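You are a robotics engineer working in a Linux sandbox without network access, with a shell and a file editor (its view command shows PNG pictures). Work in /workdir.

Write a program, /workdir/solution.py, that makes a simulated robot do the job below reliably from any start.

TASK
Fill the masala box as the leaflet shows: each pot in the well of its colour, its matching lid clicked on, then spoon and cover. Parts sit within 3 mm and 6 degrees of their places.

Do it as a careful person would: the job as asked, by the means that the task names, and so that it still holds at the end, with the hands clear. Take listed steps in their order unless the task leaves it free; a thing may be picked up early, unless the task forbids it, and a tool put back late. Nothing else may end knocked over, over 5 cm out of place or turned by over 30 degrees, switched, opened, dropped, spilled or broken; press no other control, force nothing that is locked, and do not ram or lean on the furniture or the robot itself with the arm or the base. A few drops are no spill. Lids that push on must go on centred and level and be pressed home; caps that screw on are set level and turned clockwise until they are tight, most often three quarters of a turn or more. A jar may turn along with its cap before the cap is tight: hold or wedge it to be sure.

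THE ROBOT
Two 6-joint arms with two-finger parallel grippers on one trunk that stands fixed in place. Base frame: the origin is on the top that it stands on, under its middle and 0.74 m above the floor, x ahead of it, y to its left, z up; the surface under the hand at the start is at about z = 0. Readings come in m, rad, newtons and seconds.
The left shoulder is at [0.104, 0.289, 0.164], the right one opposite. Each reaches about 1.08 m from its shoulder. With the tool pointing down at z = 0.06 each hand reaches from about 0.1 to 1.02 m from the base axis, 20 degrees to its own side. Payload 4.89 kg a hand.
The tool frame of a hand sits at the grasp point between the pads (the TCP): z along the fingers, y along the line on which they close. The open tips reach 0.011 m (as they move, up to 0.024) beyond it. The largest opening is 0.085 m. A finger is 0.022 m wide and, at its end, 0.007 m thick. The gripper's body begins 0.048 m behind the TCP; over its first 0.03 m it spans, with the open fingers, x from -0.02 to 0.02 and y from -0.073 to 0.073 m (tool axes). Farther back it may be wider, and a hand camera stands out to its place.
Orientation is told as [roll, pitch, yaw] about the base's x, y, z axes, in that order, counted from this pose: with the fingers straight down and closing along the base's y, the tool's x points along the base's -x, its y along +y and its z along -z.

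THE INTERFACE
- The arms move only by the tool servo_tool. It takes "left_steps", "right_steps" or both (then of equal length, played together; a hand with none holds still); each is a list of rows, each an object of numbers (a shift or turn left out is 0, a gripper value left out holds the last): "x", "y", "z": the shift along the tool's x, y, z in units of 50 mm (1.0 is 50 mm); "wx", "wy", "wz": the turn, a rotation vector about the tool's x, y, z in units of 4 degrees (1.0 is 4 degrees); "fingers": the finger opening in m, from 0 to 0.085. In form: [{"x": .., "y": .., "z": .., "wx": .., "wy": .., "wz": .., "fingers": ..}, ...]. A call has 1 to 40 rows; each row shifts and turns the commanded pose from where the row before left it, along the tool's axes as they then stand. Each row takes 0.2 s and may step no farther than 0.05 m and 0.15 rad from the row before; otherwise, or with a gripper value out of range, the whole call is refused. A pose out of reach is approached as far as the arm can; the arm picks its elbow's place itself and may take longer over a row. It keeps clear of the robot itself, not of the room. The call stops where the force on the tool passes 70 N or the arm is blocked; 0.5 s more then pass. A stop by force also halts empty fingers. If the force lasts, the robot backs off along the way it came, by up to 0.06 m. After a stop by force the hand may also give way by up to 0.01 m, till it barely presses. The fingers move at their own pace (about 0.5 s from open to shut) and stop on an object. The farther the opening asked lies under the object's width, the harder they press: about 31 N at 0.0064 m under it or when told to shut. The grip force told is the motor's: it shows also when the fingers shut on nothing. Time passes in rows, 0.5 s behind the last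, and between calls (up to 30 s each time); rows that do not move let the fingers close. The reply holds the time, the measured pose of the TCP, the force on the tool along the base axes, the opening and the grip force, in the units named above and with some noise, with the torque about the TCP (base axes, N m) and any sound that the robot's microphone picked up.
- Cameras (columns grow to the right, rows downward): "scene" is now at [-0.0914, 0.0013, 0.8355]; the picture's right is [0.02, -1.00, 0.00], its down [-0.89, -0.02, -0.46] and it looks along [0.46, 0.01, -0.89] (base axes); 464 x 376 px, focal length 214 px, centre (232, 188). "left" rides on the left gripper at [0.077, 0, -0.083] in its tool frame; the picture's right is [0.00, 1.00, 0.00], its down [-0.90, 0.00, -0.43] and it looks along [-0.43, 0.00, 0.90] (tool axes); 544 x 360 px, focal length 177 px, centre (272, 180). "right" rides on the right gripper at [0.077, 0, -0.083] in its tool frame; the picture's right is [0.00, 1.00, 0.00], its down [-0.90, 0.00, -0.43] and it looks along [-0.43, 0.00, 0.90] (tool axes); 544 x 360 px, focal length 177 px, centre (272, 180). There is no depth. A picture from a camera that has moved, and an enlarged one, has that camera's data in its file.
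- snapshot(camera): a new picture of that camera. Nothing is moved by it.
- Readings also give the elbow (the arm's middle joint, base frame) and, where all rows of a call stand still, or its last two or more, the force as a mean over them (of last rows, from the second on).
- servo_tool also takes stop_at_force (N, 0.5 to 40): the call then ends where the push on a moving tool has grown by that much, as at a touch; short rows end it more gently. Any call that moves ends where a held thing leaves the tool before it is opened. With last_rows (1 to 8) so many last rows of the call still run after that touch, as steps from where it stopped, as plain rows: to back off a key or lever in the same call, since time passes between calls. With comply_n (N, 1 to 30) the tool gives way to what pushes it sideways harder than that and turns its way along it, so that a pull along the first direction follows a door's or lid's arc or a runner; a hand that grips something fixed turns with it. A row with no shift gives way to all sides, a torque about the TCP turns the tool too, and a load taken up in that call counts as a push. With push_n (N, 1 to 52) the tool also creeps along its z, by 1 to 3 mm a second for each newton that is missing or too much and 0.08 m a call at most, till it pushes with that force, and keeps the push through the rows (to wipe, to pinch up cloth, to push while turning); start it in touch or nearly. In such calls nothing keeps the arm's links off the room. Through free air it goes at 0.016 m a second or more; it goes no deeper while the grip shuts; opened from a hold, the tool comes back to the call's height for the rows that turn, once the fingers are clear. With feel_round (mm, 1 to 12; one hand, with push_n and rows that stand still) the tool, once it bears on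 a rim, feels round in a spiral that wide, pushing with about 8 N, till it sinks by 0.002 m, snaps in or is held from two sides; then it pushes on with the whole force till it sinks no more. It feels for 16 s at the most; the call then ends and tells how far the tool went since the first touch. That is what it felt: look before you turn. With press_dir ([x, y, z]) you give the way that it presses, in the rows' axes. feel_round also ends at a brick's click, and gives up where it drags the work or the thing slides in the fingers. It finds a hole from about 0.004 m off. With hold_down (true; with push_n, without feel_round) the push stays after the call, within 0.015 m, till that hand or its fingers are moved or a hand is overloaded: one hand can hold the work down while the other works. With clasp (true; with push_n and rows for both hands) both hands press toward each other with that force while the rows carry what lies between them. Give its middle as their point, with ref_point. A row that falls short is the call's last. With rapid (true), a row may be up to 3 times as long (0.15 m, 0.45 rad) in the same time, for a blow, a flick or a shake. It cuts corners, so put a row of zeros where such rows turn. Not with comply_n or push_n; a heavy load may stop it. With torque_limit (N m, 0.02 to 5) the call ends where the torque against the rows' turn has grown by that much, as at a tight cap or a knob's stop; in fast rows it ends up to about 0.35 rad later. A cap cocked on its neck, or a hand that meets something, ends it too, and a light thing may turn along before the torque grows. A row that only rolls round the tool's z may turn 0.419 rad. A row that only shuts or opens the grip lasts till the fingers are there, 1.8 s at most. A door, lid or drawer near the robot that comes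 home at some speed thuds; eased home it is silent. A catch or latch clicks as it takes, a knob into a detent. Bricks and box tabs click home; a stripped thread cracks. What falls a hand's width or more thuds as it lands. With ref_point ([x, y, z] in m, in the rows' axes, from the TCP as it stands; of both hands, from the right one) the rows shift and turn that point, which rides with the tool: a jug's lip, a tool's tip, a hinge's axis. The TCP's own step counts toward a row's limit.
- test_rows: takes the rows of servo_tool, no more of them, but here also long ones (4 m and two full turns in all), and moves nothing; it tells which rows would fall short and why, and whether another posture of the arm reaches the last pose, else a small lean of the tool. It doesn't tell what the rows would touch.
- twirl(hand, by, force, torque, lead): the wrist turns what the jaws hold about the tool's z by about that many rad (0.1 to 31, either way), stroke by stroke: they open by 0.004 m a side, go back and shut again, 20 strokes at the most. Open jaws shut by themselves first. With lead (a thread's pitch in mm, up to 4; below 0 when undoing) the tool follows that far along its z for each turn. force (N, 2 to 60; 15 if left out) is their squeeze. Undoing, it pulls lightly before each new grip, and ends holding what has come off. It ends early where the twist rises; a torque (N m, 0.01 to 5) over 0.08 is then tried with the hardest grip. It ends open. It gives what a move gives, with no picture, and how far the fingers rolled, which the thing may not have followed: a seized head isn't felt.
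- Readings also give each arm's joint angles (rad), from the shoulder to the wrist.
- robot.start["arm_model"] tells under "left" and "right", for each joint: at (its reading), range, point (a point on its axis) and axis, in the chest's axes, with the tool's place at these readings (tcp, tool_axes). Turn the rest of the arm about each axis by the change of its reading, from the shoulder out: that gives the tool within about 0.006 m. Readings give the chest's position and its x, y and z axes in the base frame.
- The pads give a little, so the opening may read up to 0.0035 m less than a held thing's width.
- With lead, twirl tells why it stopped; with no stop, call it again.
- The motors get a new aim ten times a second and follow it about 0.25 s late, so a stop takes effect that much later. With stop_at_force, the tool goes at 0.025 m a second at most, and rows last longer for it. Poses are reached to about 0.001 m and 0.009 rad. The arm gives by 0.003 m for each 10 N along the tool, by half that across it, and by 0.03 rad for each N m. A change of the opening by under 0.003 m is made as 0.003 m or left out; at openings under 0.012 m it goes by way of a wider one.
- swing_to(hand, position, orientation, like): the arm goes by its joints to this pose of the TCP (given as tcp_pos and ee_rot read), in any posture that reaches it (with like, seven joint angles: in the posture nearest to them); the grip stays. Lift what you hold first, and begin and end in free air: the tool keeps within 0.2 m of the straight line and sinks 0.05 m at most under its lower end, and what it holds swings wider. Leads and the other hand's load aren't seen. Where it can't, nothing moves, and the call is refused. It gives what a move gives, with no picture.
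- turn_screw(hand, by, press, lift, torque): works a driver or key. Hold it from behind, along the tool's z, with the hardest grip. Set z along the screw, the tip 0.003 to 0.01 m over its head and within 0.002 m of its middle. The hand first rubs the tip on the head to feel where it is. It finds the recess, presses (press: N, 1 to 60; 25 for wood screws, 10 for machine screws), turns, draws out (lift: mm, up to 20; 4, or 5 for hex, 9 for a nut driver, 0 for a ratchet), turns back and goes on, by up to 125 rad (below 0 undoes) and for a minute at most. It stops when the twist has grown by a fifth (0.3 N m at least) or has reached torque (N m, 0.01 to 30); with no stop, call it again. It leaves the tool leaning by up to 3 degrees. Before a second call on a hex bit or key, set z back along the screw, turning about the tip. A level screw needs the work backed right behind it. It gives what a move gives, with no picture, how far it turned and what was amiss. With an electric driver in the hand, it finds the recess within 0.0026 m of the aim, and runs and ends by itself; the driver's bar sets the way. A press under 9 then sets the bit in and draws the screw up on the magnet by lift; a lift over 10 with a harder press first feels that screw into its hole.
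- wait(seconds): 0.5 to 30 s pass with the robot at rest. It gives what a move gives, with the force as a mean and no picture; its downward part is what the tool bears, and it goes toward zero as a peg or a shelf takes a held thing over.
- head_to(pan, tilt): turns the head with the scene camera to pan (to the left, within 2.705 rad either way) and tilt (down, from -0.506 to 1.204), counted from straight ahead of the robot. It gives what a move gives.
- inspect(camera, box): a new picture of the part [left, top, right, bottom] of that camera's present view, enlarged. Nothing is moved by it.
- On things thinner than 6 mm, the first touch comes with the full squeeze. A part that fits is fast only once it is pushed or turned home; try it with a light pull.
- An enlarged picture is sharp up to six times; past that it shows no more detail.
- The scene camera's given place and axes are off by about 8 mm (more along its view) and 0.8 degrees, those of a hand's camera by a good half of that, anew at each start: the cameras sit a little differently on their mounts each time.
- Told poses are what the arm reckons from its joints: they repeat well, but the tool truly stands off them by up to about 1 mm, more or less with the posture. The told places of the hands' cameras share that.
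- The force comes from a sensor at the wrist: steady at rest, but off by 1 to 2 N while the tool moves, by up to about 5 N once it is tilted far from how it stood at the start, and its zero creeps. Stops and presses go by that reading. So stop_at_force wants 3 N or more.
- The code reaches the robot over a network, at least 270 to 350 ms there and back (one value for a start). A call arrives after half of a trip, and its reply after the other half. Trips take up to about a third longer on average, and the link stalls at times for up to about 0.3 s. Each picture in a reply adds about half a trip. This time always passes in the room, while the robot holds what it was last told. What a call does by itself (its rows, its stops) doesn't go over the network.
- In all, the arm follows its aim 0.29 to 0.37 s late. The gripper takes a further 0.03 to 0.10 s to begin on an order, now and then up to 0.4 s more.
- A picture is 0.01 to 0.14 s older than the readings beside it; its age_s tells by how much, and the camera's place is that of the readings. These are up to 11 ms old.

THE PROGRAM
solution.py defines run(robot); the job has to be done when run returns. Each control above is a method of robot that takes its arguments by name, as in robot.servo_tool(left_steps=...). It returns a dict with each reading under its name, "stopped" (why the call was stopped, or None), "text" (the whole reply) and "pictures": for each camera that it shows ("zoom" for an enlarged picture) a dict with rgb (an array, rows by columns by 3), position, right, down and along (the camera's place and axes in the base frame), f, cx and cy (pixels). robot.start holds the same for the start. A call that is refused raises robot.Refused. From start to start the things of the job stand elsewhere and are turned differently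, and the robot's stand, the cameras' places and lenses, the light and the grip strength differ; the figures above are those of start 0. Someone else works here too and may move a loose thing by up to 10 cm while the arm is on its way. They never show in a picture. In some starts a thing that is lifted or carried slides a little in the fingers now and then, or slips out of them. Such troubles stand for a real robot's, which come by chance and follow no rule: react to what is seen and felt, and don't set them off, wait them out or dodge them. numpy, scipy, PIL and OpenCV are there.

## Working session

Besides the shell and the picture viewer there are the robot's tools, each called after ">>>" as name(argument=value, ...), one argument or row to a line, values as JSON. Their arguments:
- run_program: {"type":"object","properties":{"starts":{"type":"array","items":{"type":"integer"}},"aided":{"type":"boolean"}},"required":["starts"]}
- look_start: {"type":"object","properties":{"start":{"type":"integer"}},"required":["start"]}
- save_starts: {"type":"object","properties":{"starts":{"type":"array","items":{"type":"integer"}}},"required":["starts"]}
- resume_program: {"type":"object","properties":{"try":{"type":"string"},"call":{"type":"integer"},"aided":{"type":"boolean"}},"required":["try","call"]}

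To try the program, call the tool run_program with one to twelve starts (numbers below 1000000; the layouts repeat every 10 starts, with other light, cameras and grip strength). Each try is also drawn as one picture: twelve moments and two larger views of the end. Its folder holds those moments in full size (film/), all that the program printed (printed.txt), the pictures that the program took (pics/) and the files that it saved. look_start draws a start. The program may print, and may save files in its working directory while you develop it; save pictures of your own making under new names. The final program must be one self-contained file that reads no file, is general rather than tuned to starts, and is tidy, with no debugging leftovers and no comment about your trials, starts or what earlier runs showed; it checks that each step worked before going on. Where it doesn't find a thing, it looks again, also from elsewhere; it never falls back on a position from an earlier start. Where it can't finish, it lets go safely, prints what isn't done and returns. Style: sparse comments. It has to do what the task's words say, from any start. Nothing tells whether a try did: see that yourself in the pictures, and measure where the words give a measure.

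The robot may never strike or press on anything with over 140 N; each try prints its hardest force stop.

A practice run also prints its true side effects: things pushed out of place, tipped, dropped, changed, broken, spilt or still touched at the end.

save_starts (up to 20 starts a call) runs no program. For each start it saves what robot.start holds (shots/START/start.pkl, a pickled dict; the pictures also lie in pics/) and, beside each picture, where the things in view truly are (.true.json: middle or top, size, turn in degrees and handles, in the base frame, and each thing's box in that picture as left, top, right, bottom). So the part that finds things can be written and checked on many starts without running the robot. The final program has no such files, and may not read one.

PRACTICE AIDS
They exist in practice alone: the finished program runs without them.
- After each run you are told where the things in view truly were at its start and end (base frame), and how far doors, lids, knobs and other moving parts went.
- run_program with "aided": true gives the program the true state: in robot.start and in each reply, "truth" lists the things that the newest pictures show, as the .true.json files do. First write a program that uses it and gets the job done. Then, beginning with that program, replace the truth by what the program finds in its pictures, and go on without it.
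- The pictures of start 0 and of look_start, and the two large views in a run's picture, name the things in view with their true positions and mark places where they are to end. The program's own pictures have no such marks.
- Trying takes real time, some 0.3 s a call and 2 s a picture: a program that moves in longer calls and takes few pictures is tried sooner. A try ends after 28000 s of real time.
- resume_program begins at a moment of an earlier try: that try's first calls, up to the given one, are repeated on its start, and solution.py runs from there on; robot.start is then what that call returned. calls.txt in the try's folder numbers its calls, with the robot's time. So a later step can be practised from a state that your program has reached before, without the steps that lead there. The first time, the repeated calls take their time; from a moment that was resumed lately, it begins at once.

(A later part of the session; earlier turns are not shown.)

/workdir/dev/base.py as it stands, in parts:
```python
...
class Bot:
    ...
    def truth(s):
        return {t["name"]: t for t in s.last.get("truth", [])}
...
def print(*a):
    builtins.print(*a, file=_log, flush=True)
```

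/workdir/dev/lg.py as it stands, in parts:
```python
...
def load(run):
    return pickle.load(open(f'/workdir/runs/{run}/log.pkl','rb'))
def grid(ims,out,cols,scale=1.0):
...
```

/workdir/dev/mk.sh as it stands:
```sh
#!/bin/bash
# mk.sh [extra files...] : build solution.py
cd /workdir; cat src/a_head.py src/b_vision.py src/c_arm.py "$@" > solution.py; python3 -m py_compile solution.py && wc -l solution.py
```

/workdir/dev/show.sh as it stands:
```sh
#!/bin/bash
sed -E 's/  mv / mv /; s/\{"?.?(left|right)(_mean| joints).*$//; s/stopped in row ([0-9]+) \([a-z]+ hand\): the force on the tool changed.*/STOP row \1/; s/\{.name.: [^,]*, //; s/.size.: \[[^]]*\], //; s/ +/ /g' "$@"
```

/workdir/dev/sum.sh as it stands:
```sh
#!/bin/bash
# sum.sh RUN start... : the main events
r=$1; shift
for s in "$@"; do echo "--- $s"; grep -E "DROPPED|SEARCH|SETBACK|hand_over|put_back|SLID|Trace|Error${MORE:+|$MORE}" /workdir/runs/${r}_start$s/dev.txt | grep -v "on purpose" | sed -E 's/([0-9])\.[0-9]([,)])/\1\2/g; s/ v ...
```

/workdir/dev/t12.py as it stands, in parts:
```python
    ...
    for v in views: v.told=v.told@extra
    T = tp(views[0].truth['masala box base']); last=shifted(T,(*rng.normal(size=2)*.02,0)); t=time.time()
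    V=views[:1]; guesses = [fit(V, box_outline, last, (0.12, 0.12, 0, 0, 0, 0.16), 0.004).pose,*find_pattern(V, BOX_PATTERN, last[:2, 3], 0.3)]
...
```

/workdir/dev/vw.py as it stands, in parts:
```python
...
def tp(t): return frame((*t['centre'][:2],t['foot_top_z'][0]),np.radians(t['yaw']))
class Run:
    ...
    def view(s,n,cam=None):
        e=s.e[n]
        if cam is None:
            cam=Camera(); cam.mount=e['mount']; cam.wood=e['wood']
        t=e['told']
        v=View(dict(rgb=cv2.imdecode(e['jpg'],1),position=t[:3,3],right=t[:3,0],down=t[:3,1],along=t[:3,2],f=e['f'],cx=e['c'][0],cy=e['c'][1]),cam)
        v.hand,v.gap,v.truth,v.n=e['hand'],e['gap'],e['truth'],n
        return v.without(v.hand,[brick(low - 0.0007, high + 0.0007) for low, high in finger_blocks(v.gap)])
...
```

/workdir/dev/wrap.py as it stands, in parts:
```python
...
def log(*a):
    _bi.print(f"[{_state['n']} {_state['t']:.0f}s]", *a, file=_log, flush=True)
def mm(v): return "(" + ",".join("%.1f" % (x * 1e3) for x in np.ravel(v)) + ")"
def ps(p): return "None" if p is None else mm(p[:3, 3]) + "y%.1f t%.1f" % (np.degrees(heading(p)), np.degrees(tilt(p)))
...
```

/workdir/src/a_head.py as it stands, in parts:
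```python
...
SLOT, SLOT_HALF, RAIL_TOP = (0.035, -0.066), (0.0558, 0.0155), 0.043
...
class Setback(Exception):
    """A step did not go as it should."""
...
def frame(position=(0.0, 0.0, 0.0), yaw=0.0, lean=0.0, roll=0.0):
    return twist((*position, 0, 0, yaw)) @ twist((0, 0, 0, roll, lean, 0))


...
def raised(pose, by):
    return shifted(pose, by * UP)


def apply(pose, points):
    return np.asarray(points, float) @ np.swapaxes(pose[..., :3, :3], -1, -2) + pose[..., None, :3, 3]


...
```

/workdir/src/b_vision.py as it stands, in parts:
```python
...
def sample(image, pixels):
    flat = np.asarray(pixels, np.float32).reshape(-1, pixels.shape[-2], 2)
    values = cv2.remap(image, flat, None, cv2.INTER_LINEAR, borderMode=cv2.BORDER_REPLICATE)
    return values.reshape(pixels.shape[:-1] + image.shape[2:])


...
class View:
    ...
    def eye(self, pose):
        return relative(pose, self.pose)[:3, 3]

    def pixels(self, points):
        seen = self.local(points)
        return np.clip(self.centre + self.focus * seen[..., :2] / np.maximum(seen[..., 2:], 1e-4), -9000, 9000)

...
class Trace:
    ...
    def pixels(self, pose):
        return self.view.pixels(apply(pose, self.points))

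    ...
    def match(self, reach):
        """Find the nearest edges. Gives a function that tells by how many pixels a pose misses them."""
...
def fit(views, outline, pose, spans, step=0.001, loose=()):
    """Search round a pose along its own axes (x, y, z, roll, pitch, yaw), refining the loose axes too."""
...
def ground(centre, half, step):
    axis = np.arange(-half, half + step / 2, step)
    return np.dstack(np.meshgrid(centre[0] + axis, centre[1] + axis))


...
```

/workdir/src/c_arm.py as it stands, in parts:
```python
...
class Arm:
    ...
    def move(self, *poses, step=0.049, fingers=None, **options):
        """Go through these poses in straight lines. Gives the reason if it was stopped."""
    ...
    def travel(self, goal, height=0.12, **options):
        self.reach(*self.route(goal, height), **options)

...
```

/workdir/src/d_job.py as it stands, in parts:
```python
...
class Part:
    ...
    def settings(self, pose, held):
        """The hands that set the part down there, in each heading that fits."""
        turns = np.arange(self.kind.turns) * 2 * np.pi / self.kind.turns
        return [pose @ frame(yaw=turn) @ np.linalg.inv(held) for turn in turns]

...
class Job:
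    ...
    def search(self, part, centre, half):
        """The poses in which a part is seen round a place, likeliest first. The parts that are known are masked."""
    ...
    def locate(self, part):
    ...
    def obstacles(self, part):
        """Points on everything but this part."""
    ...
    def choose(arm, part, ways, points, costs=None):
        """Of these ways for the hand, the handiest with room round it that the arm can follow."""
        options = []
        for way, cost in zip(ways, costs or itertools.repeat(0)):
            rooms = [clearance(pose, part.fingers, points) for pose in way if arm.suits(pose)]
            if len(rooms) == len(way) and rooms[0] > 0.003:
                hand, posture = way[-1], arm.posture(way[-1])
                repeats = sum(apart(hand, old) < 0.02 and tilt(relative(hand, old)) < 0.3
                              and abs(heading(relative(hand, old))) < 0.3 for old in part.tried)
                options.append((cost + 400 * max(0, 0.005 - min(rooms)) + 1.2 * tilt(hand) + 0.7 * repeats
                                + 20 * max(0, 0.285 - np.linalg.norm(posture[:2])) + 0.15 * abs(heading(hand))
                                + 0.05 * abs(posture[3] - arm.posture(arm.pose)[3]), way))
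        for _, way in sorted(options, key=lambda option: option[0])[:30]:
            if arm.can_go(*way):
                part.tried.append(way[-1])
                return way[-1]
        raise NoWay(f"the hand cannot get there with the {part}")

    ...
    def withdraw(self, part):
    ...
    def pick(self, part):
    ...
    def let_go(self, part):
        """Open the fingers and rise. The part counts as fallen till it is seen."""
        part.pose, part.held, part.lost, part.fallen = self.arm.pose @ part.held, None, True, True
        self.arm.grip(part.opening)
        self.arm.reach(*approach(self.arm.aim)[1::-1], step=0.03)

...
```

View /workdir/v/a.png

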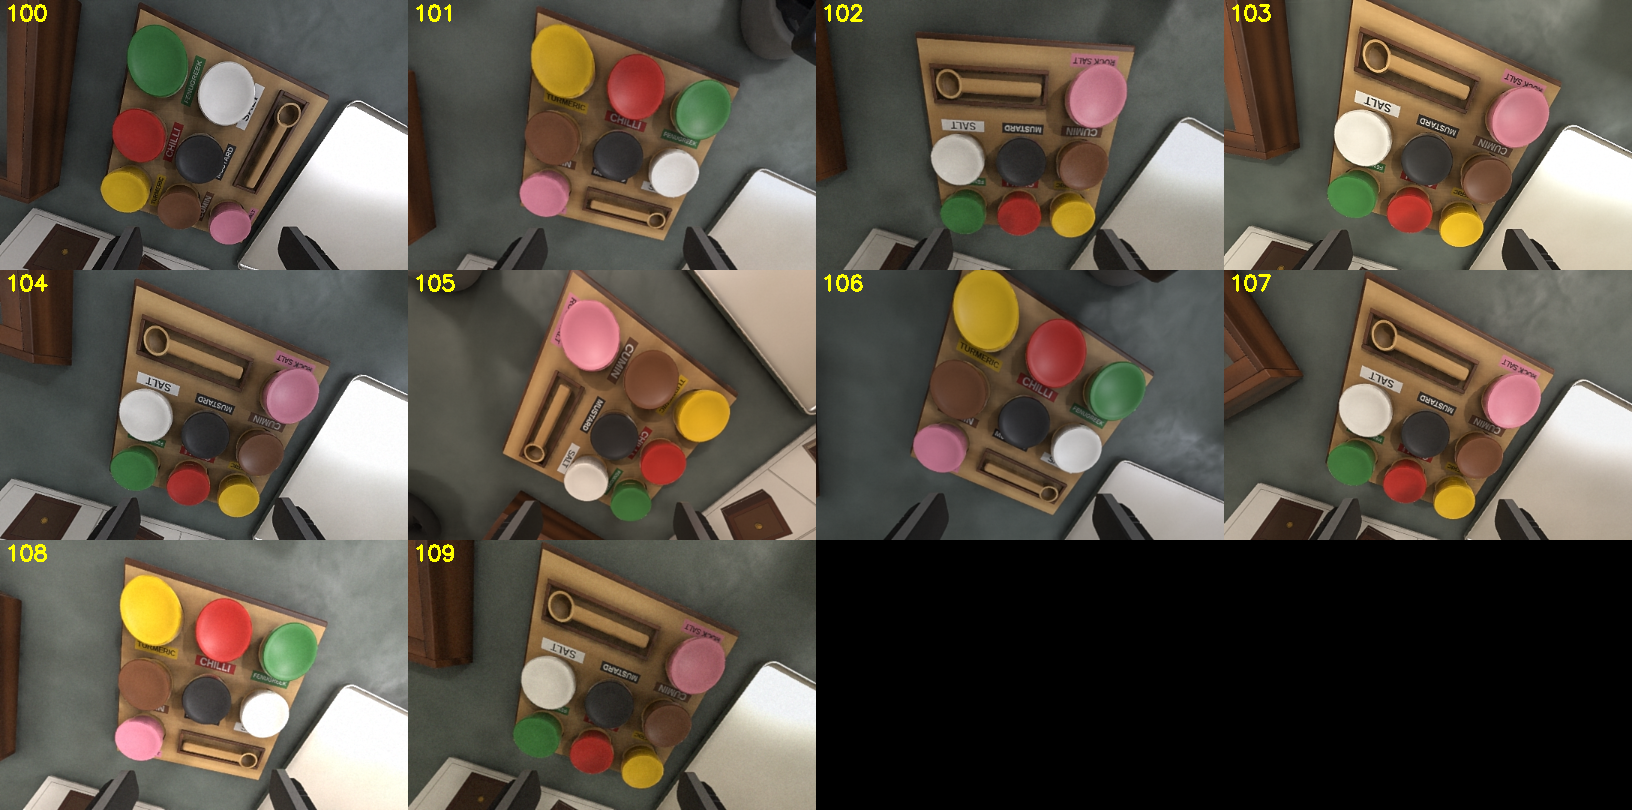

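```bash
cd /workdir/dev; cat > m4.py <<'E'
from vw import *
out=[];ims=[]
for s in (5,7,14,16,18):
    r=Run(f'022_start{s}'); ns=[n for n in sorted(r.e) if 36<n<41]
    for n in ns[:2]:
        v=r.view(n); tb=tp(v.truth['masala box base'])
        b=fit([v],box_outline,tb,(0.003,0.003,0,0,0,0.02)).pose
        g=ground((0.035,-0.066),0.07,0.0002)[250:451]
        P=apply(b,np.dstack([g,np.full(g.shape[:2],RAIL_TOP)]).reshape(-1,3)).reshape(*g.shape[:2],3)
        im=sample(v.rgb,v.pixels(P)); im=(255*(im/255.)**0.7).astype(np.uint8)
        for x in (-0.0575,-0.054,0.054,0.0575): c=int(round((x+0.07)/0.0002)); im[90:110,c]=(0,255,0)
        for y in (-0.01715,-0.01365,0.01365,0.01715): c=int(round((y+0.02)/0.0002)); im[c,330:370]=(0,255,0)
        cv2.putText(im,str(np.round(v.eye(b)-(0.035,-0.066,0),2)),(200,110),0,0.5,(0,255,255),1); ims.append(im)
grid(ims,'a.png',2)
E
python3 m4.py; cd ..; for s in 104 105 109; do awk '{t=$2-p; p=$2; if (t>9) printf "%s:%s(%.0fs) ", $1,$4,t} END{print ""}' runs/023_start$s/calls.txt; grep -n "snapshot" runs/023_start$s/calls.txt | cut -d: -f2 | cut -d' ' -f1 | tr '\n' ' '; echo; done
```

```text
205:servo_tool(18s) 293:servo_tool(18s) 343:servo_tool(19s) 
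3 16 377 
238:servo_tool(18s) 261:servo_tool(18s) 308:servo_tool(18s) 357:servo_tool(18s) 
3 16 391 396 
260:servo_tool(18s) 326:servo_tool(18s) 352:servo_tool(18s) 
3 16 433 
```

View /workdir/v/a.png

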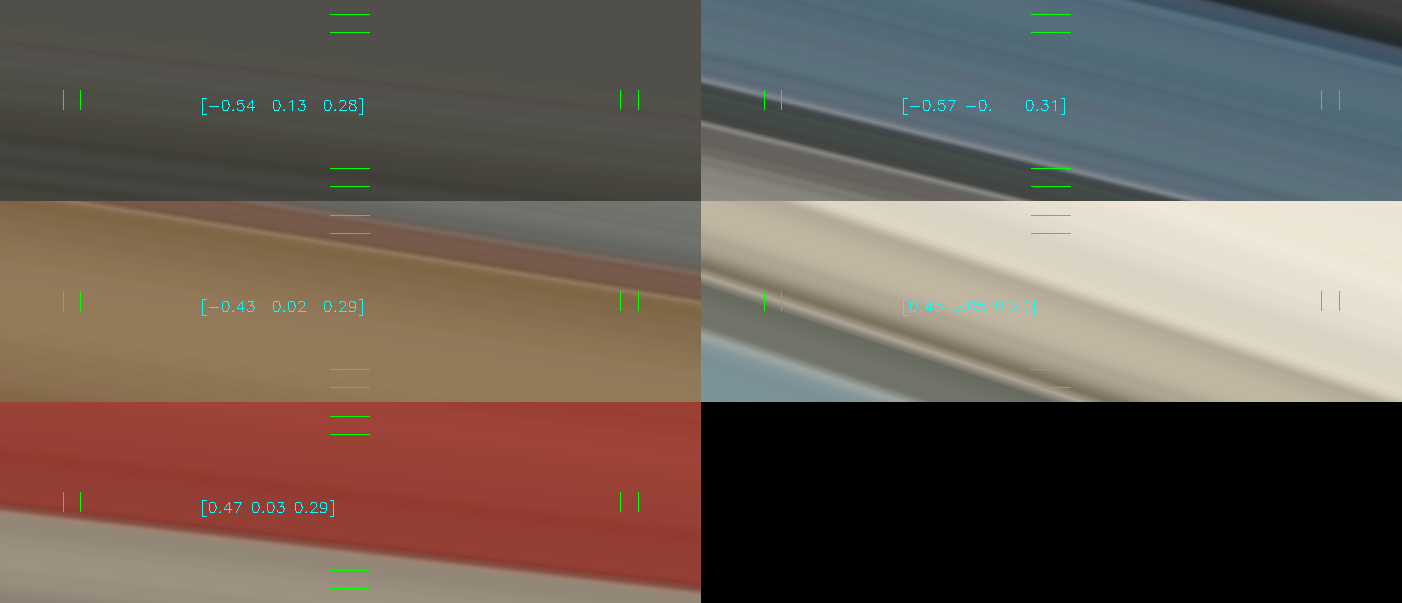

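```bash
cd /workdir/dev; sed -i 's/if 36<n<41/if 27<n<32/' m4.py; python3 m4.py
```

```text
(no output)
```

View /workdir/v/a.png

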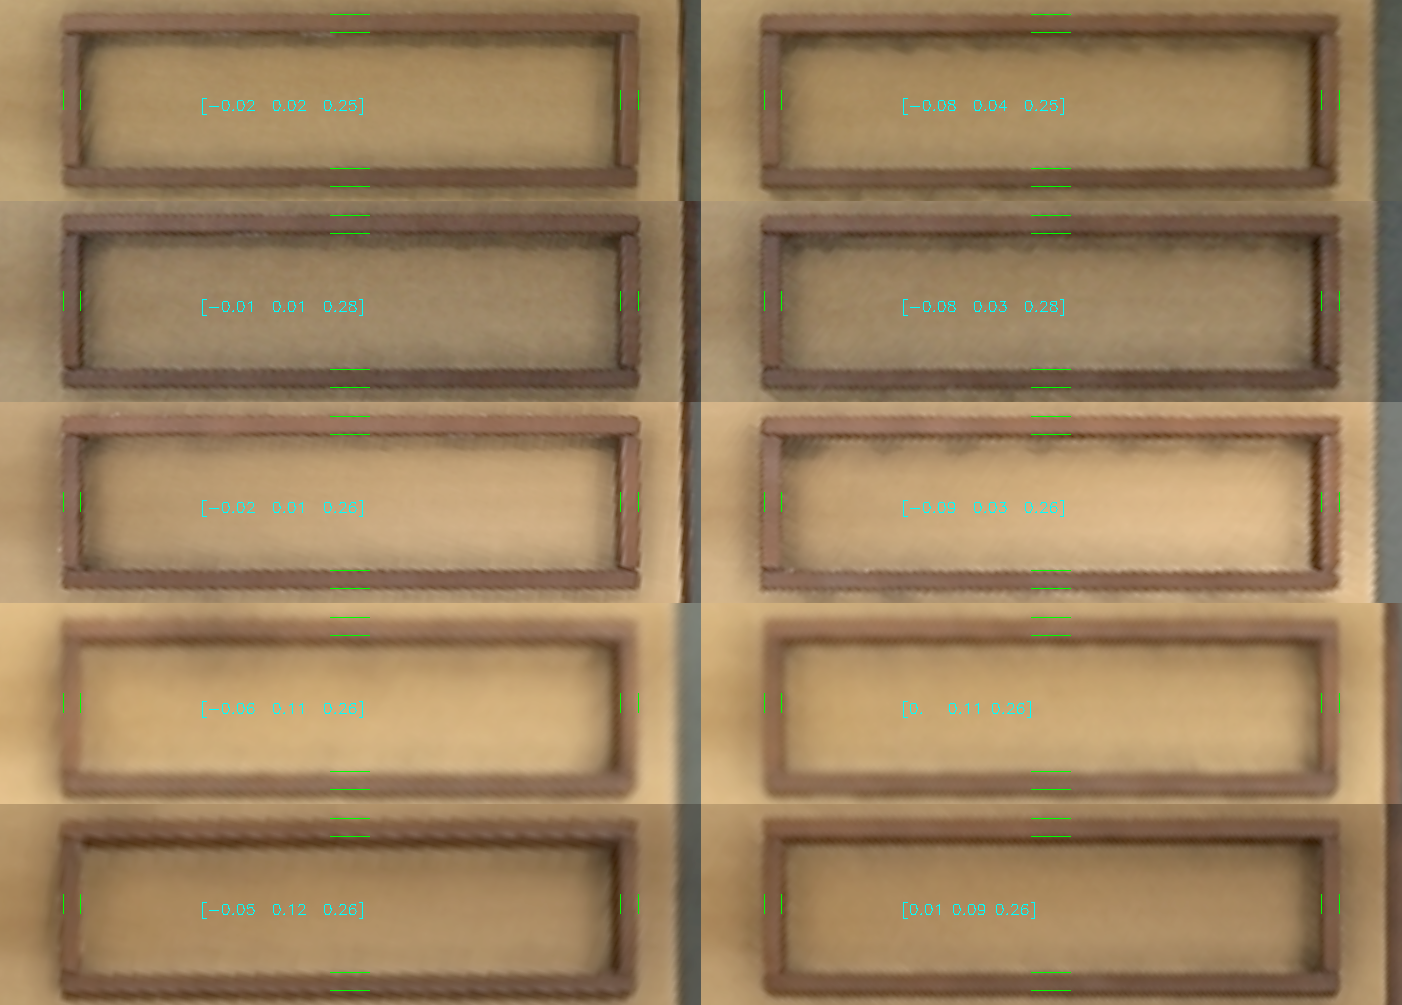

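```bash
cd /workdir; for r in runs/017_* runs/021_* runs/022_*; do echo -n "$(basename $r): "; grep -c feel_round $r/dev.txt; done | tr '\n' ' '; echo; for r in runs/023_*; do echo -n "$(basename $r | cut -c10-): "; awk '{t=$2-p; p=$2; if (t>12) n++} END{printf "%d  ", n}' $r/calls.txt; done; echo; grep -h -B7 -A4 feel_round runs/022_start14/dev.txt | grep -v " fit " | dev/show.sh | cut -c1-200 | head -40
```

```text
017_start1: 2 017_start22: 2 017_start26: 2 017_start33: 0 017_start5: 2 017_start7: 0 017_start8: 2 017_start9: 1 021_start2: 1 022_start11: 1 022_start14: 1 022_start16: 5 022_start18: 7 022_start5: 2 022_start7: 2 
100: 0  101: 1  102: 1  103: 1  104: 3  105: 4  106: 1  107: 0  108: 3  109: 3  
[214 406s] mv l 2 (405.2,22.2,104.1) -0.00 0.00 0.87 F [0.5, 0.8, -0.1] gap 0.0514 32.3 
[214 406s] over green lid (-0.3,-0.3)
[215 410s] mv l 14 stop_at_force=5 (405.2,22.6,85.5) -0.00 0.00 0.87 F [0.3, 0.4, -0.5] gap 0.0514 32.5 STOP touch 
[216 410s] track 216 lid (403.9,23.4,64.8)y49.7 t0.2 q0.61 moved (-0.1,0.1,-0.0)
[216 410s] held green lid (-0.0,0.1,-0.0,0.0,0.0,-0.0) true (405.0,22.0,71.0) f64 y83 t1
[217 428s] mv l 3 push_n=8 feel_round=2 press_dir=[-0. 0. 1.] (404.6,21.6,79.4) -0.00 0.00 0.86 F [2.0, 3.3, 6.9] gap 0.0514 33.1 {'the left tool went since the first touch': '[-0.0007, -0.0008, 0.000
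[217 428s] down green lid (-1.1,-0.1,0.6,-4.4,-3.5,-3.2)
[218 430s] mv l 1 (404.7,21.7,79.6) -0.01 0.00 0.86 F [-0.3, -0.2, -0.4] gap 0.064 0.1 
[219 432s] mv l 3 (403.6,21.5,147.8) -0.00 0.00 0.87 F [0.1, 0.1, -0.1] gap 0.064 0.1 
```

```bash
cd /workdir; python3 - <<'E'
import re,glob
for f in sorted(glob.glob('runs/02[12]_*/dev.txt')):
    L=[l for l in open(f).read().split('\n') if ' fit ' not in l and ' track ' not in l]
    for i,l in enumerate(L):
        if 'feel_round' in l:
            t=lambda s:int(re.match(r'\[\d+ (\d+)s',s).group(1))
            prev=[m for m in L[i-6:i] if ' mv ' in m][-1]; ov=[m for m in L[i-8:i] if ' over ' in m][-1]
            p=lambda s:[float(x) for x in re.search(r' \(([^)]*)\) ',s).group(1).split(',')]
            print(f[5:16],ov.split('over')[1],re.search(r'round=(\d)',l).group(1),'%ds'%(t(l)-t(prev)),'moved',[round(a-b,1) for a,b in zip(p(l),p(prev))],re.search(r"F (\[[^]]*\])",l).group(1),(re.search(r"touch': '(.*?)'",l) or [0,''])[1][:70], 'snap' if 'snap' in l else '')
E
```

```text
021_start2/  red lid (0.0,-0.2) 2 18s moved [-0.9, 0.2, -6.5] [1.1, -2.1, 7.8]  
022_start11  yellow lid (-0.1,-0.3) 2 19s moved [0.3, 0.7, -6.8] [-1.4, -1.2, 8.5] [0.0004, 0.001, 0.0003] 
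022_start14  green lid (-0.3,-0.3) 2 18s moved [-0.6, -1.0, -6.1] [2.0, 3.3, 6.9] [-0.0007, -0.0008, 0.0003] 
022_start16  white pot (0.5,0.3) 2 19s moved [-1.5, 0.6, -15.5] [4.6, -2.1, 6.5] [-0.0013, 0.0005, 0.0] 
022_start16  red lid (0.2,-0.4) 2 5s moved [-0.4, -0.3, -5.8] [-0.7, 0.5, 2.0] [-0.0007, -0.0003, -0.0059] 
022_start16  green lid (-0.2,0.2) 2 19s moved [0.0, -1.6, -6.1] [1.9, 2.0, 7.6] [-0.0005, -0.001, 0.0001] 
022_start16  brown lid (0.3,-0.6) 2 4s moved [0.5, -0.2, -6.0] [0.2, -1.2, 2.9] [0.0006, -0.0003, -0.0054] 
022_start16  black lid (0.3,0.2) 2 19s moved [-1.0, -1.1, -6.3] [4.1, 5.3, 8.3] [-0.001, -0.0007, 0.0002] 
022_start18  white pot (0.3,-0.0) 2 8s moved [-3.0, -1.6, -15.4] [-0.8, 1.0, 1.1] [-0.003, -0.0015, 0.0002] 
022_start18  yellow lid (0.5,0.0) 2 4s moved [0.5, 0.1, -6.9] [-0.4, 0.9, 1.0] [0.0004, 0.0, -0.0064] 
022_start18  red lid (0.0,0.2) 2 19s moved [-1.5, -0.9, -6.7] [2.0, -0.8, 8.1] [-0.0017, -0.0008, -0.0001] 
022_start18  green lid (0.1,-0.1) 2 3s moved [1.0, -0.1, -6.3] [-1.3, 0.9, 1.2] [0.0008, -0.0002, -0.0057] 
022_start18  brown lid (0.4,0.1) 2 18s moved [-0.8, 0.8, -5.9] [-1.1, -0.7, 7.5] [-0.0012, 0.0013, 0.0002] 
022_start18  black lid (-0.5,-0.8) 2 5s moved [0.0, 1.9, -7.9] [0.4, 0.0, 1.8] [0.0, 0.0018, -0.0076] 
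022_start18  white lid (0.1,0.1) 2 4s moved [-0.2, 0.2, -6.5] [-0.4, 0.0, 2.3] [0.0, -0.0001, -0.0062] 
022_start5/  red lid (0.3,0.0) 2 18s moved [-1.1, 0.9, -6.0] [1.5, -1.9, 6.4] [-0.0015, 0.0011, 0.0001] 
022_start5/  white lid (0.0,-0.5) 2 19s moved [-1.3, 0.7, -5.9] [-0.9, -1.9, 5.1] [-0.0014, 0.0009, 0.0001] 
022_start7/  red lid (-0.4,0.5) 2 18s moved [0.6, -1.1, -6.0] [-3.0, 3.5, 7.9] [0.0004, -0.0008, 0.0] 
022_start7/  white lid (0.3,-1.0) 2 4s moved [-0.5, 0.4, -8.8] [0.1, 1.3, 1.9] [-0.0004, 0.0006, -0.0079] 
```

```bash
cd /workdir; cat > dev/d_spots.py <<'E'

# ---- dev only: carry a lid to odd places, forget it, find it again ----
_SPOTS = [(-2.2, .15), (1.0, .15), (-1.9, .135), (1.3, .145), (-0.9, .13), (1.7, .16), (-1.4, .33), (0.75, .29), (-1.7, .25), (0.5, .13), (1.25, .21), (-2.0, .2)]
def _fill(self):
    arm, lid = self.left, self.lids["brown"]
    k = int(self.robot.start["left_tcp_pos"][0] * 1e4) % 3
    self.locate(lid); self.pick(lid)
    for bearing, r in _SPOTS[4 * k:] + _SPOTS[:4 * k][:0] + _SPOTS[:2 * (k == 2)]:
        if _state["t"] > 750: break
        spot = arm.foot + r * np.array([np.cos(bearing), np.sin(bearing)])
        pts = self.obstacles(lid)
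        if np.linalg.norm(pts[:, :2] - spot, axis=1).min() < 0.032: log("SEARCH skip", bearing, r); continue
        hands = lid.settings(frame((*spot, 0.002)), lid.held)
        try: hand = self.choose(arm, lid, [[raised(h, 0.06), h] for h in hands], pts)
        except Setback: log("SEARCH cannot put", bearing, r); continue
        arm.travel(raised(hand, 0.06), 0.16); arm.move(raised(hand, -0.006), step=0.003, stop_at_force=5); self.let_go(lid)
        log("DROPPED at", bearing, r, mm(spot))
        lid.pose, lid.fallen, lid.setbacks = None, False, 0
        while lid.held is None and lid.setbacks < 2:
            try:
                if lid.lost: self.locate(lid)
                log("SEARCH found", ps(lid.pose)); self.pick(lid)
            except Setback:
                lid.setbacks += 1; self.withdraw(lid)
        if lid.held is None:
            log("SEARCH FAILED"); lid.pose, lid.lost, lid.fallen = frame((*spot, 0)), False, False; self.pick(lid)
    raise Setback("dev stop")
Job.fill = _fill
E
dev/mk.sh src/d_job.py dev/wrap.py dev/d_spots.py; python3 - <<'E'
import pickle,glob
for s in range(10):
    d=pickle.load(open(f'/workdir/shots/{s}/start.pkl','rb')); print(s,int(d['left_tcp_pos'][0]*1e4)%3,end='; ')
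E
```

```text
1633 solution.py
0 1; 1 1; 2 2; 3 0; 4 1; 5 0; 6 2; 7 0; 8 1; 9 2; 
```

>>> run_program(
  starts=[3,7,0,8,2,6],
  aided=true,
)

```text
start 3: the program ran to its end; ended at 1027 s after 448 calls; force stops 0; side effects: none; picture: runs/024_start3/film.png
truly, at the start (base frame, m): masala box base middle [0.291, 0.089, 0.022], turned -86.0 degrees; turmeric pot middle [0.45, 0.435, 0.027], turned -89.0 degrees; chilli pot middle [0.378, 0.512, 0.027], turned -89.0 degrees; fenugreek pot middle [0.454, 0.279, 0.027], turned -89.0 degrees; cumin pot middle [0.382, 0.356, 0.027], turned -89.0 degrees; mustard pot middle [0.449, 0.513, 0.027], turned -89.0 degrees; salt pot middle [0.38, 0.434, 0.027], turned -89.0 degrees; rock salt pot middle [0.452, 0.357, 0.027], turned -89.0 degrees; wooden spice spoon middle [0.272, 0.509, 0.011], turned 1.0 degrees; masala box cover middle [0.276, -0.201, 0.042], turned -78.0 degrees; yellow spice lid middle [0.24, 0.353, 0.01], turned 91.0 degrees; red spice lid middle [0.313, 0.276, 0.01], turned 91.0 degrees; green spice lid middle [0.383, 0.278, 0.01], turned 91.0 degrees; brown spice lid middle [0.165, 0.514, 0.006], turned -151.0 degrees; black spice lid middle [0.311, 0.354, 0.01], turned 91.0 degrees; white spice lid middle [0.242, 0.275, 0.01], turned 91.0 degrees
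truly, at the end (base frame, m): masala box base middle [0.291, 0.089, 0.022], turned -86.0 degrees; turmeric pot middle [0.45, 0.435, 0.027], turned -89.0 degrees; chilli pot middle [0.378, 0.512, 0.027], turned -89.0 degrees; fenugreek pot middle [0.454, 0.279, 0.027], turned -89.0 degrees; cumin pot middle [0.382, 0.356, 0.027], turned -89.0 degrees; mustard pot middle [0.449, 0.513, 0.027], turned -89.0 degrees; salt pot middle [0.38, 0.434, 0.027], turned -89.0 degrees; rock salt pot middle [0.452, 0.357, 0.027], turned -89.0 degrees; wooden spice spoon middle [0.272, 0.509, 0.011], turned 1.0 degrees; masala box cover middle [0.276, -0.201, 0.042], turned -78.0 degrees; yellow spice lid middle [0.24, 0.353, 0.01], turned 91.0 degrees; red spice lid middle [0.313, 0.276, 0.01], turned 91.0 degrees; green spice lid middle [0.383, 0.278, 0.01], turned 91.0 degrees; brown spice lid middle [0.233, 0.433, 0.01], turned -141.0 degrees; black spice lid middle [0.311, 0.354, 0.01], turned 91.0 degrees; white spice lid middle [0.242, 0.275, 0.01], turned 91.0 degrees
Stopped: dev stop. Not done: yellow pot, red pot, green pot, brown pot, black pot, white pot, pink pot, yellow lid, red lid, green lid, brown lid, black lid, white lid, pink lid, spoon, cover.

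start 7: the program ran to its end; ended at 755 s after 363 calls; force stops 0; side effects: none; picture: runs/024_start7/film.png
truly, at the start (base frame, m): masala box base middle [0.323, -0.065, 0.022], turned -90.0 degrees; turmeric pot middle [0.459, 0.279, 0.027], turned -90.0 degrees; chilli pot middle [0.388, 0.357, 0.027], turned -90.0 degrees; fenugreek pot middle [0.459, 0.123, 0.027], turned -90.0 degrees; cumin pot middle [0.388, 0.201, 0.027], turned -90.0 degrees; mustard pot middle [0.459, 0.357, 0.027], turned -90.0 degrees; salt pot middle [0.388, 0.279, 0.027], turned -90.0 degrees; rock salt pot middle [0.459, 0.201, 0.027], turned -90.0 degrees; wooden spice spoon middle [0.282, 0.357, 0.011], turned 0.0 degrees; masala box cover middle [0.338, -0.389, 0.042], turned 46.0 degrees; yellow spice lid middle [0.247, 0.201, 0.01], turned 90.0 degrees; red spice lid middle [0.318, 0.123, 0.01], turned 90.0 degrees; green spice lid middle [0.388, 0.123, 0.01], turned 90.0 degrees; black spice lid middle [0.318, 0.201, 0.01], turned 90.0 degrees; white spice lid middle [0.247, 0.123, 0.01], turned 90.0 degrees; pink spice lid middle [0.318, 0.279, 0.01], turned 90.0 degrees
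truly, at the end (base frame, m): masala box base middle [0.323, -0.065, 0.022], turned -90.0 degrees; turmeric pot middle [0.459, 0.279, 0.027], turned -90.0 degrees; chilli pot middle [0.388, 0.357, 0.027], turned -90.0 degrees; fenugreek pot middle [0.459, 0.123, 0.027], turned -90.0 degrees; cumin pot middle [0.388, 0.201, 0.027], turned -90.0 degrees; mustard pot middle [0.459, 0.357, 0.027], turned -90.0 degrees; salt pot middle [0.388, 0.279, 0.027], turned -90.0 degrees; rock salt pot middle [0.459, 0.201, 0.027], turned -90.0 degrees; wooden spice spoon middle [0.282, 0.357, 0.011], turned 0.0 degrees; masala box cover middle [0.338, -0.389, 0.042], turned 46.0 degrees; yellow spice lid middle [0.247, 0.201, 0.01], turned 90.0 degrees; red spice lid middle [0.318, 0.123, 0.01], turned 90.0 degrees; green spice lid middle [0.388, 0.123, 0.01], turned 90.0 degrees; brown spice lid middle [0.418, -0.236, 0.006], turned -87.0 degrees; black spice lid middle [0.318, 0.201, 0.01], turned 90.0 degrees; white spice lid middle [0.247, 0.123, 0.01], turned 90.0 degrees
Stopped: dev stop. Not done: yellow pot, red pot, green pot, brown pot, black pot, white pot, pink pot, yellow lid, red lid, green lid, brown lid, black lid, white lid, pink lid, spoon, cover.

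start 0: the program ran to its end; ended at 1067 s after 411 calls; force stops 0; side effects: none; picture: runs/024_start0/film.png
truly, at the start (base frame, m): masala box base middle [0.331, -0.008, 0.022], turned -178.0 degrees; turmeric pot middle [0.459, 0.329, 0.027], turned -90.0 degrees; chilli pot middle [0.388, 0.407, 0.027], turned -90.0 degrees; fenugreek pot middle [0.459, 0.173, 0.027], turned -90.0 degrees; cumin pot middle [0.388, 0.251, 0.027], turned -90.0 degrees; mustard pot middle [0.459, 0.407, 0.027], turned -90.0 degrees; salt pot middle [0.388, 0.329, 0.027], turned -90.0 degrees; rock salt pot middle [0.459, 0.251, 0.027], turned -90.0 degrees; wooden spice spoon middle [0.282, 0.407, 0.011], turned 0.0 degrees; masala box cover middle [0.354, -0.297, 0.042], turned -90.0 degrees; yellow spice lid middle [0.247, 0.251, 0.01], turned 90.0 degrees; red spice lid middle [0.318, 0.173, 0.01], turned 90.0 degrees; green spice lid middle [0.388, 0.173, 0.01], turned 90.0 degrees; black spice lid middle [0.318, 0.251, 0.01], turned 90.0 degrees; white spice lid middle [0.249, 0.163, 0.01], turned -84.0 degrees; pink spice lid middle [0.284, 0.337, 0.01], turned -117.0 degrees
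truly, at the end (base frame, m): masala box base middle [0.331, -0.008, 0.022], turned -178.0 degrees; turmeric pot middle [0.459, 0.329, 0.027], turned -90.0 degrees; chilli pot middle [0.388, 0.407, 0.027], turned -90.0 degrees; fenugreek pot middle [0.459, 0.173, 0.027], turned -90.0 degrees; cumin pot middle [0.388, 0.251, 0.027], turned -90.0 degrees; mustard pot middle [0.459, 0.407, 0.027], turned -90.0 degrees; salt pot middle [0.388, 0.329, 0.027], turned -90.0 degrees; rock salt pot middle [0.459, 0.251, 0.027], turned -90.0 degrees; wooden spice spoon middle [0.282, 0.407, 0.011], turned 0.0 degrees; masala box cover middle [0.354, -0.297, 0.042], turned -90.0 degrees; yellow spice lid middle [0.247, 0.251, 0.01], turned 90.0 degrees; red spice lid middle [0.318, 0.173, 0.01], turned 90.0 degrees; green spice lid middle [0.388, 0.173, 0.01], turned 90.0 degrees; brown spice lid middle [0.236, 0.367, 0.01], turned 95.0 degrees; black spice lid middle [0.318, 0.251, 0.01], turned 90.0 degrees; white spice lid middle [0.249, 0.163, 0.01], turned -84.0 degrees
Stopped: dev stop. Not done: yellow pot, red pot, green pot, brown pot, black pot, white pot, pink pot, yellow lid, red lid, green lid, brown lid, black lid, white lid, pink lid, spoon, cover.

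start 8: the program ran to its end; ended at 428 s after 232 calls; force stops 0; side effects: none; picture: runs/024_start8/film.png
truly, at the start (base frame, m): masala box base middle [0.286, -0.031, 0.022], turned 98.0 degrees; turmeric pot middle [0.459, 0.329, 0.027], turned -90.0 degrees; chilli pot middle [0.388, 0.419, 0.027], turned 114.0 degrees; fenugreek pot middle [0.459, 0.173, 0.027], turned -90.0 degrees; cumin pot middle [0.388, 0.251, 0.027], turned -90.0 degrees; mustard pot middle [0.459, 0.407, 0.027], turned -90.0 degrees; salt pot middle [0.388, 0.329, 0.027], turned -90.0 degrees; rock salt pot middle [0.459, 0.251, 0.027], turned -90.0 degrees; wooden spice spoon middle [0.282, 0.407, 0.011], turned 0.0 degrees; masala box cover middle [0.38, -0.386, 0.042], turned -93.0 degrees; yellow spice lid middle [0.247, 0.251, 0.01], turned 90.0 degrees; red spice lid middle [0.318, 0.173, 0.01], turned 90.0 degrees; green spice lid middle [0.388, 0.173, 0.01], turned 90.0 degrees; brown spice lid middle [0.138, 0.275, 0.006], turned -146.0 degrees; black spice lid middle [0.318, 0.251, 0.01], turned 90.0 degrees; white spice lid middle [0.247, 0.173, 0.01], turned 90.0 degrees
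truly, at the end (base frame, m): masala box base middle [0.286, -0.031, 0.022], turned 98.0 degrees; turmeric pot middle [0.459, 0.329, 0.027], turned -90.0 degrees; chilli pot middle [0.388, 0.419, 0.027], turned 114.0 degrees; fenugreek pot middle [0.459, 0.173, 0.027], turned -90.0 degrees; cumin pot middle [0.388, 0.251, 0.027], turned -90.0 degrees; mustard pot middle [0.459, 0.407, 0.027], turned -90.0 degrees; salt pot middle [0.388, 0.329, 0.027], turned -90.0 degrees; rock salt pot middle [0.459, 0.251, 0.027], turned -90.0 degrees; wooden spice spoon middle [0.282, 0.407, 0.011], turned 0.0 degrees; masala box cover middle [0.38, -0.386, 0.042], turned -93.0 degrees; yellow spice lid middle [0.247, 0.251, 0.01], turned 90.0 degrees; red spice lid middle [0.318, 0.173, 0.01], turned 90.0 degrees; green spice lid middle [0.388, 0.173, 0.01], turned 90.0 degrees; brown spice lid middle [0.33, -0.202, 0.006], turned -50.0 degrees; black spice lid middle [0.318, 0.251, 0.01], turned 90.0 degrees; white spice lid middle [0.247, 0.173, 0.01], turned 90.0 degrees
Stopped: dev stop. Not done: yellow pot, red pot, green pot, brown pot, black pot, white pot, pink pot, yellow lid, red lid, green lid, brown lid, black lid, white lid, pink lid, spoon, cover.

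start 2: the program ran to its end; ended at 175 s after 91 calls; force stops 0; side effects: none; picture: runs/024_start2/film.png
truly, at the start (base frame, m): masala box base middle [0.27, -0.085, 0.022], turned -70.0 degrees; turmeric pot middle [0.409, 0.279, 0.027], turned -90.0 degrees; chilli pot middle [0.338, 0.357, 0.027], turned -90.0 degrees; fenugreek pot middle [0.409, 0.123, 0.027], turned -90.0 degrees; cumin pot middle [0.338, 0.201, 0.027], turned -90.0 degrees; mustard pot middle [0.424, 0.356, 0.027], turned 8.0 degrees; salt pot middle [0.338, 0.279, 0.027], turned -90.0 degrees; rock salt pot middle [0.42, 0.189, 0.027], turned 17.0 degrees; wooden spice spoon middle [0.232, 0.357, 0.011], turned 0.0 degrees; masala box cover middle [0.305, -0.428, 0.042], turned 99.0 degrees; yellow spice lid middle [0.197, 0.201, 0.01], turned 90.0 degrees; red spice lid middle [0.268, 0.123, 0.01], turned 90.0 degrees; green spice lid middle [0.338, 0.123, 0.01], turned 90.0 degrees; brown spice lid middle [0.047, 0.261, 0.006], turned -85.0 degrees; black spice lid middle [0.268, 0.201, 0.01], turned 90.0 degrees; white spice lid middle [0.197, 0.123, 0.01], turned 90.0 degrees
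truly, at the end (base frame, m): masala box base middle [0.27, -0.085, 0.022], turned -70.0 degrees; turmeric pot middle [0.409, 0.279, 0.027], turned -90.0 degrees; chilli pot middle [0.338, 0.357, 0.027], turned -90.0 degrees; fenugreek pot middle [0.409, 0.123, 0.027], turned -90.0 degrees; cumin pot middle [0.338, 0.201, 0.027], turned -90.0 degrees; mustard pot middle [0.424, 0.356, 0.027], turned 8.0 degrees; salt pot middle [0.338, 0.279, 0.027], turned -90.0 degrees; rock salt pot middle [0.42, 0.189, 0.027], turned 17.0 degrees; wooden spice spoon middle [0.232, 0.357, 0.011], turned 0.0 degrees; masala box cover middle [0.305, -0.428, 0.042], turned 99.0 degrees; yellow spice lid middle [0.197, 0.201, 0.01], turned 90.0 degrees; red spice lid middle [0.268, 0.123, 0.01], turned 90.0 degrees; green spice lid middle [0.338, 0.123, 0.01], turned 90.0 degrees; brown spice lid middle [0.388, -0.226, 0.006], turned 56.0 degrees; black spice lid middle [0.268, 0.201, 0.01], turned 90.0 degrees; white spice lid middle [0.197, 0.123, 0.01], turned 90.0 degrees
Stopped: dev stop. Not done: yellow pot, red pot, green pot, brown pot, black pot, white pot, pink pot, yellow lid, red lid, green lid, brown lid, black lid, white lid, pink lid, spoon, cover.

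start 6: the program ran to its end; ended at 178 s after 91 calls; force stops 0; side effects: none; picture: runs/024_start6/film.png
truly, at the start (base frame, m): masala box base middle [0.204, -0.022, 0.022], turned 86.0 degrees; turmeric pot middle [0.459, 0.329, 0.027], turned -90.0 degrees; chilli pot middle [0.388, 0.407, 0.027], turned -90.0 degrees; fenugreek pot middle [0.459, 0.173, 0.027], turned -90.0 degrees; cumin pot middle [0.388, 0.251, 0.027], turned -90.0 degrees; mustard pot middle [0.477, 0.4, 0.027], turned -123.0 degrees; salt pot middle [0.388, 0.329, 0.027], turned -90.0 degrees; rock salt pot middle [0.459, 0.251, 0.027], turned -90.0 degrees; wooden spice spoon middle [0.299, 0.413, 0.011], turned 167.0 degrees; masala box cover middle [0.338, -0.384, 0.042], turned 0.0 degrees; yellow spice lid middle [0.247, 0.251, 0.01], turned 90.0 degrees; red spice lid middle [0.318, 0.173, 0.01], turned 90.0 degrees; green spice lid middle [0.388, 0.173, 0.01], turned 90.0 degrees; black spice lid middle [0.318, 0.251, 0.01], turned 90.0 degrees; white spice lid middle [0.247, 0.173, 0.01], turned 90.0 degrees; pink spice lid middle [0.318, 0.329, 0.01], turned 90.0 degrees
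truly, at the end (base frame, m): masala box base middle [0.204, -0.022, 0.022], turned 86.0 degrees; turmeric pot middle [0.459, 0.329, 0.027], turned -90.0 degrees; chilli pot middle [0.388, 0.407, 0.027], turned -90.0 degrees; fenugreek pot middle [0.459, 0.173, 0.027], turned -90.0 degrees; cumin pot middle [0.388, 0.251, 0.027], turned -90.0 degrees; mustard pot middle [0.477, 0.4, 0.027], turned -123.0 degrees; salt pot middle [0.388, 0.329, 0.027], turned -90.0 degrees; rock salt pot middle [0.459, 0.251, 0.027], turned -90.0 degrees; wooden spice spoon middle [0.299, 0.413, 0.011], turned 167.0 degrees; masala box cover middle [0.338, -0.384, 0.042], turned 0.0 degrees; yellow spice lid middle [0.247, 0.251, 0.01], turned 90.0 degrees; red spice lid middle [0.318, 0.173, 0.01], turned 90.0 degrees; green spice lid middle [0.388, 0.173, 0.01], turned 90.0 degrees; brown spice lid middle [0.39, -0.072, 0.006], turned 93.0 degrees; black spice lid middle [0.318, 0.251, 0.01], turned 90.0 degrees; white spice lid middle [0.247, 0.173, 0.01], turned 90.0 degrees
Stopped: dev stop. Not done: yellow pot, red pot, green pot, brown pot, black pot, white pot, pink pot, yellow lid, red lid, green lid, brown lid, black lid, white lid, pink lid, spoon, cover.
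```

```bash
cd /workdir; W=110 dev/sum.sh 024 3 7 0 8 2 6 | grep -v "SEARCH [0-9]*s" | sed 's/ y-*[0-9.]* t0.0//; s/the hand cannot get there with the/noway/' | awk '{printf "%s | ", $0} /^---/{print ""}' | fold -w 2000; echo; for s in 3 0; do grep -c "SEARCH [0-9]*s" runs/024_start$s/dev.txt; done
```

```text
--- 3 | 
[58 122s] DROPPED at -2.2 0.15 (-28,298) | [149 348s] SEARCH found (506,700,74)y87.7 t56.9 | [152 358s] SETBACK the brown lid is not where it was | [195 454s] SEARCH found (563,755,42)y-87.9 t126.5 | [198 463s] SETBACK the brown lid is not where it was | [198 463s] SEARCH FAILED | [213 484s] SETBACK noway brown lid | [213 484s] SEARCH cannot put 1.0 0.15 | [218 498s] DROPPED at -1.9 0.135 (16,292) | [237 527s] SEARCH found (15,293,-2)y0.0 t0.0 | [253 552s] SETBACK noway brown lid | [253 552s] SEARCH cannot put 1.3 0.145 | [258 569s] DROPPED at -0.9 0.13 (140,318) | [277 596s] SEARCH found (139,319,0)y0.0 t0.0 | [284 613s] SETBACK the brown lid is not where it was | [304 642s] SEARCH found (88,276,0)y0.0 t0.0 | [318 682s] DROPPED at 1.7 0.16 (39,578) | [434 987s] SEARCH found (39,578,0)y120.1 t0.0 | [442 1009s] SETBACK dev stop | [442 1009s] == put_back brown lid | --- 7 | 
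[58 112s] DROPPED at -2.2 0.15 (-28,298) | [185 441s] SEARCH found (-27,298,0)y180.0 t0.0 | [202 468s] SETBACK noway brown lid | [202 468s] SEARCH cannot put 1.0 0.15 | [207 482s] DROPPED at -1.9 0.135 (16,292) | [226 510s] SEARCH found (16,291,-1)y0.0 t0.0 | [242 535s] SETBACK noway brown lid | [242 535s] SEARCH cannot put 1.3 0.145 | [247 551s] DROPPED at -0.9 0.13 (140,318) | [266 577s] SEARCH found (140,318,0)y0.0 t0.0 | [280 614s] DROPPED at 1.7 0.16 (39,578) | [299 643s] SEARCH found (37,580,-1)y0.0 t0.0 | [325 668s] SETBACK noway brown lid | [325 668s] SEARCH cannot put -1.4 0.33 | [330 688s] DROPPED at 0.75 0.29 (272,617) | [349 715s] SEARCH found (272,617,1)y0.0 t0.0 | [357 736s] SETBACK noway brown lid | [357 736s] SEARCH cannot put -1.7 0.25 | [357 736s] SETBACK noway brown lid | [357 736s] SEARCH cannot put 0.5 0.13 | [357 736s] SETBACK noway brown lid | [357 736s] SEARCH cannot put 1.25 0.21 | [357 736s] SETBACK noway brown lid | [357 736s] SEARCH cannot put -2.0 0.2 | [357 736s] SETBACK dev stop | [357 736s] == put_back brown lid | --- 0 | 
[58 116s] DROPPED at -0.9 0.13 (140,318) | [77 144s] SEARCH found (140,318,-0)y0.0 t0.0 | [91 182s] DROPPED at 1.7 0.16 (39,578) | [278 718s] SETBACK the brown lid was not found | [393 1015s] SEARCH found (562,655,15)y-90.9 t107.8 | [396 1025s] SETBACK the brown lid is not where it was | [397 1028s] SEARCH FAILED | [405 1048s] SETBACK dev stop | [405 1048s] == put_back brown lid | --- 8 | 
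[58 112s] DROPPED at -0.9 0.13 (141,318) | [77 138s] SEARCH found (141,318,0)y0.0 t0.0 | [91 176s] DROPPED at 1.7 0.16 (39,578) | [110 205s] SEARCH found (39,579,0)y0.0 t0.0 | [136 230s] SETBACK noway brown lid | [136 230s] SEARCH cannot put -1.4 0.33 | [141 250s] DROPPED at 0.75 0.29 (272,617) | [160 278s] SEARCH found (271,618,0)y0.0 t0.0 | [166 296s] SETBACK the brown lid is not where it was | [186 326s] SEARCH found (287,532,-0)y0.0 t0.0 | [199 362s] DROPPED at -1.7 0.25 (28,172) | [218 388s] SEARCH found (27,170,-0)y0.0 t0.0 | [226 410s] SETBACK noway brown lid | [226 410s] SEARCH cannot put 0.5 0.13 | [226 410s] SETBACK noway brown lid | [226 410s] SEARCH cannot put 1.25 0.21 | [226 410s] SETBACK noway brown lid | [226 410s] SEARCH cannot put -2.0 0.2 | [226 410s] SETBACK dev stop | [226 410s] == put_back brown lid | --- 2 | 
[58 112s] DROPPED at -1.7 0.25 (27,172) | [77 136s] SEARCH found (24,173,-1)y0.0 t0.0 | [85 159s] SETBACK noway brown lid | [85 159s] SEARCH cannot put 0.5 0.13 | [85 159s] SETBACK noway brown lid | [85 159s] SEARCH cannot put 1.25 0.21 | [85 159s] SETBACK noway brown lid | [85 159s] SEARCH cannot put -2.0 0.2 | [85 159s] SETBACK noway brown lid | [85 159s] SEARCH cannot put -2.2 0.15 | [85 159s] SETBACK noway brown lid | [85 159s] SEARCH cannot put 1.0 0.15 | [85 159s] SETBACK dev stop | [85 159s] == put_back brown lid | --- 6 | 
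[58 114s] DROPPED at -1.7 0.25 (27,172) | [77 139s] SEARCH found (28,172,-0)y0.0 t0.0 | [85 161s] SETBACK noway brown lid | [85 161s] SEARCH cannot put 0.5 0.13 | [85 161s] SETBACK noway brown lid | [85 161s] SEARCH cannot put 1.25 0.21 | [85 161s] SETBACK noway brown lid | [85 161s] SEARCH cannot put -2.0 0.2 | [85 161s] SETBACK noway brown lid | [85 161s] SEARCH cannot put -2.2 0.15 | [85 161s] SETBACK noway brown lid | [85 161s] SEARCH cannot put 1.0 0.15 | [85 161s] SETBACK dev stop | [85 161s] == put_back brown lid | 
16
22
```

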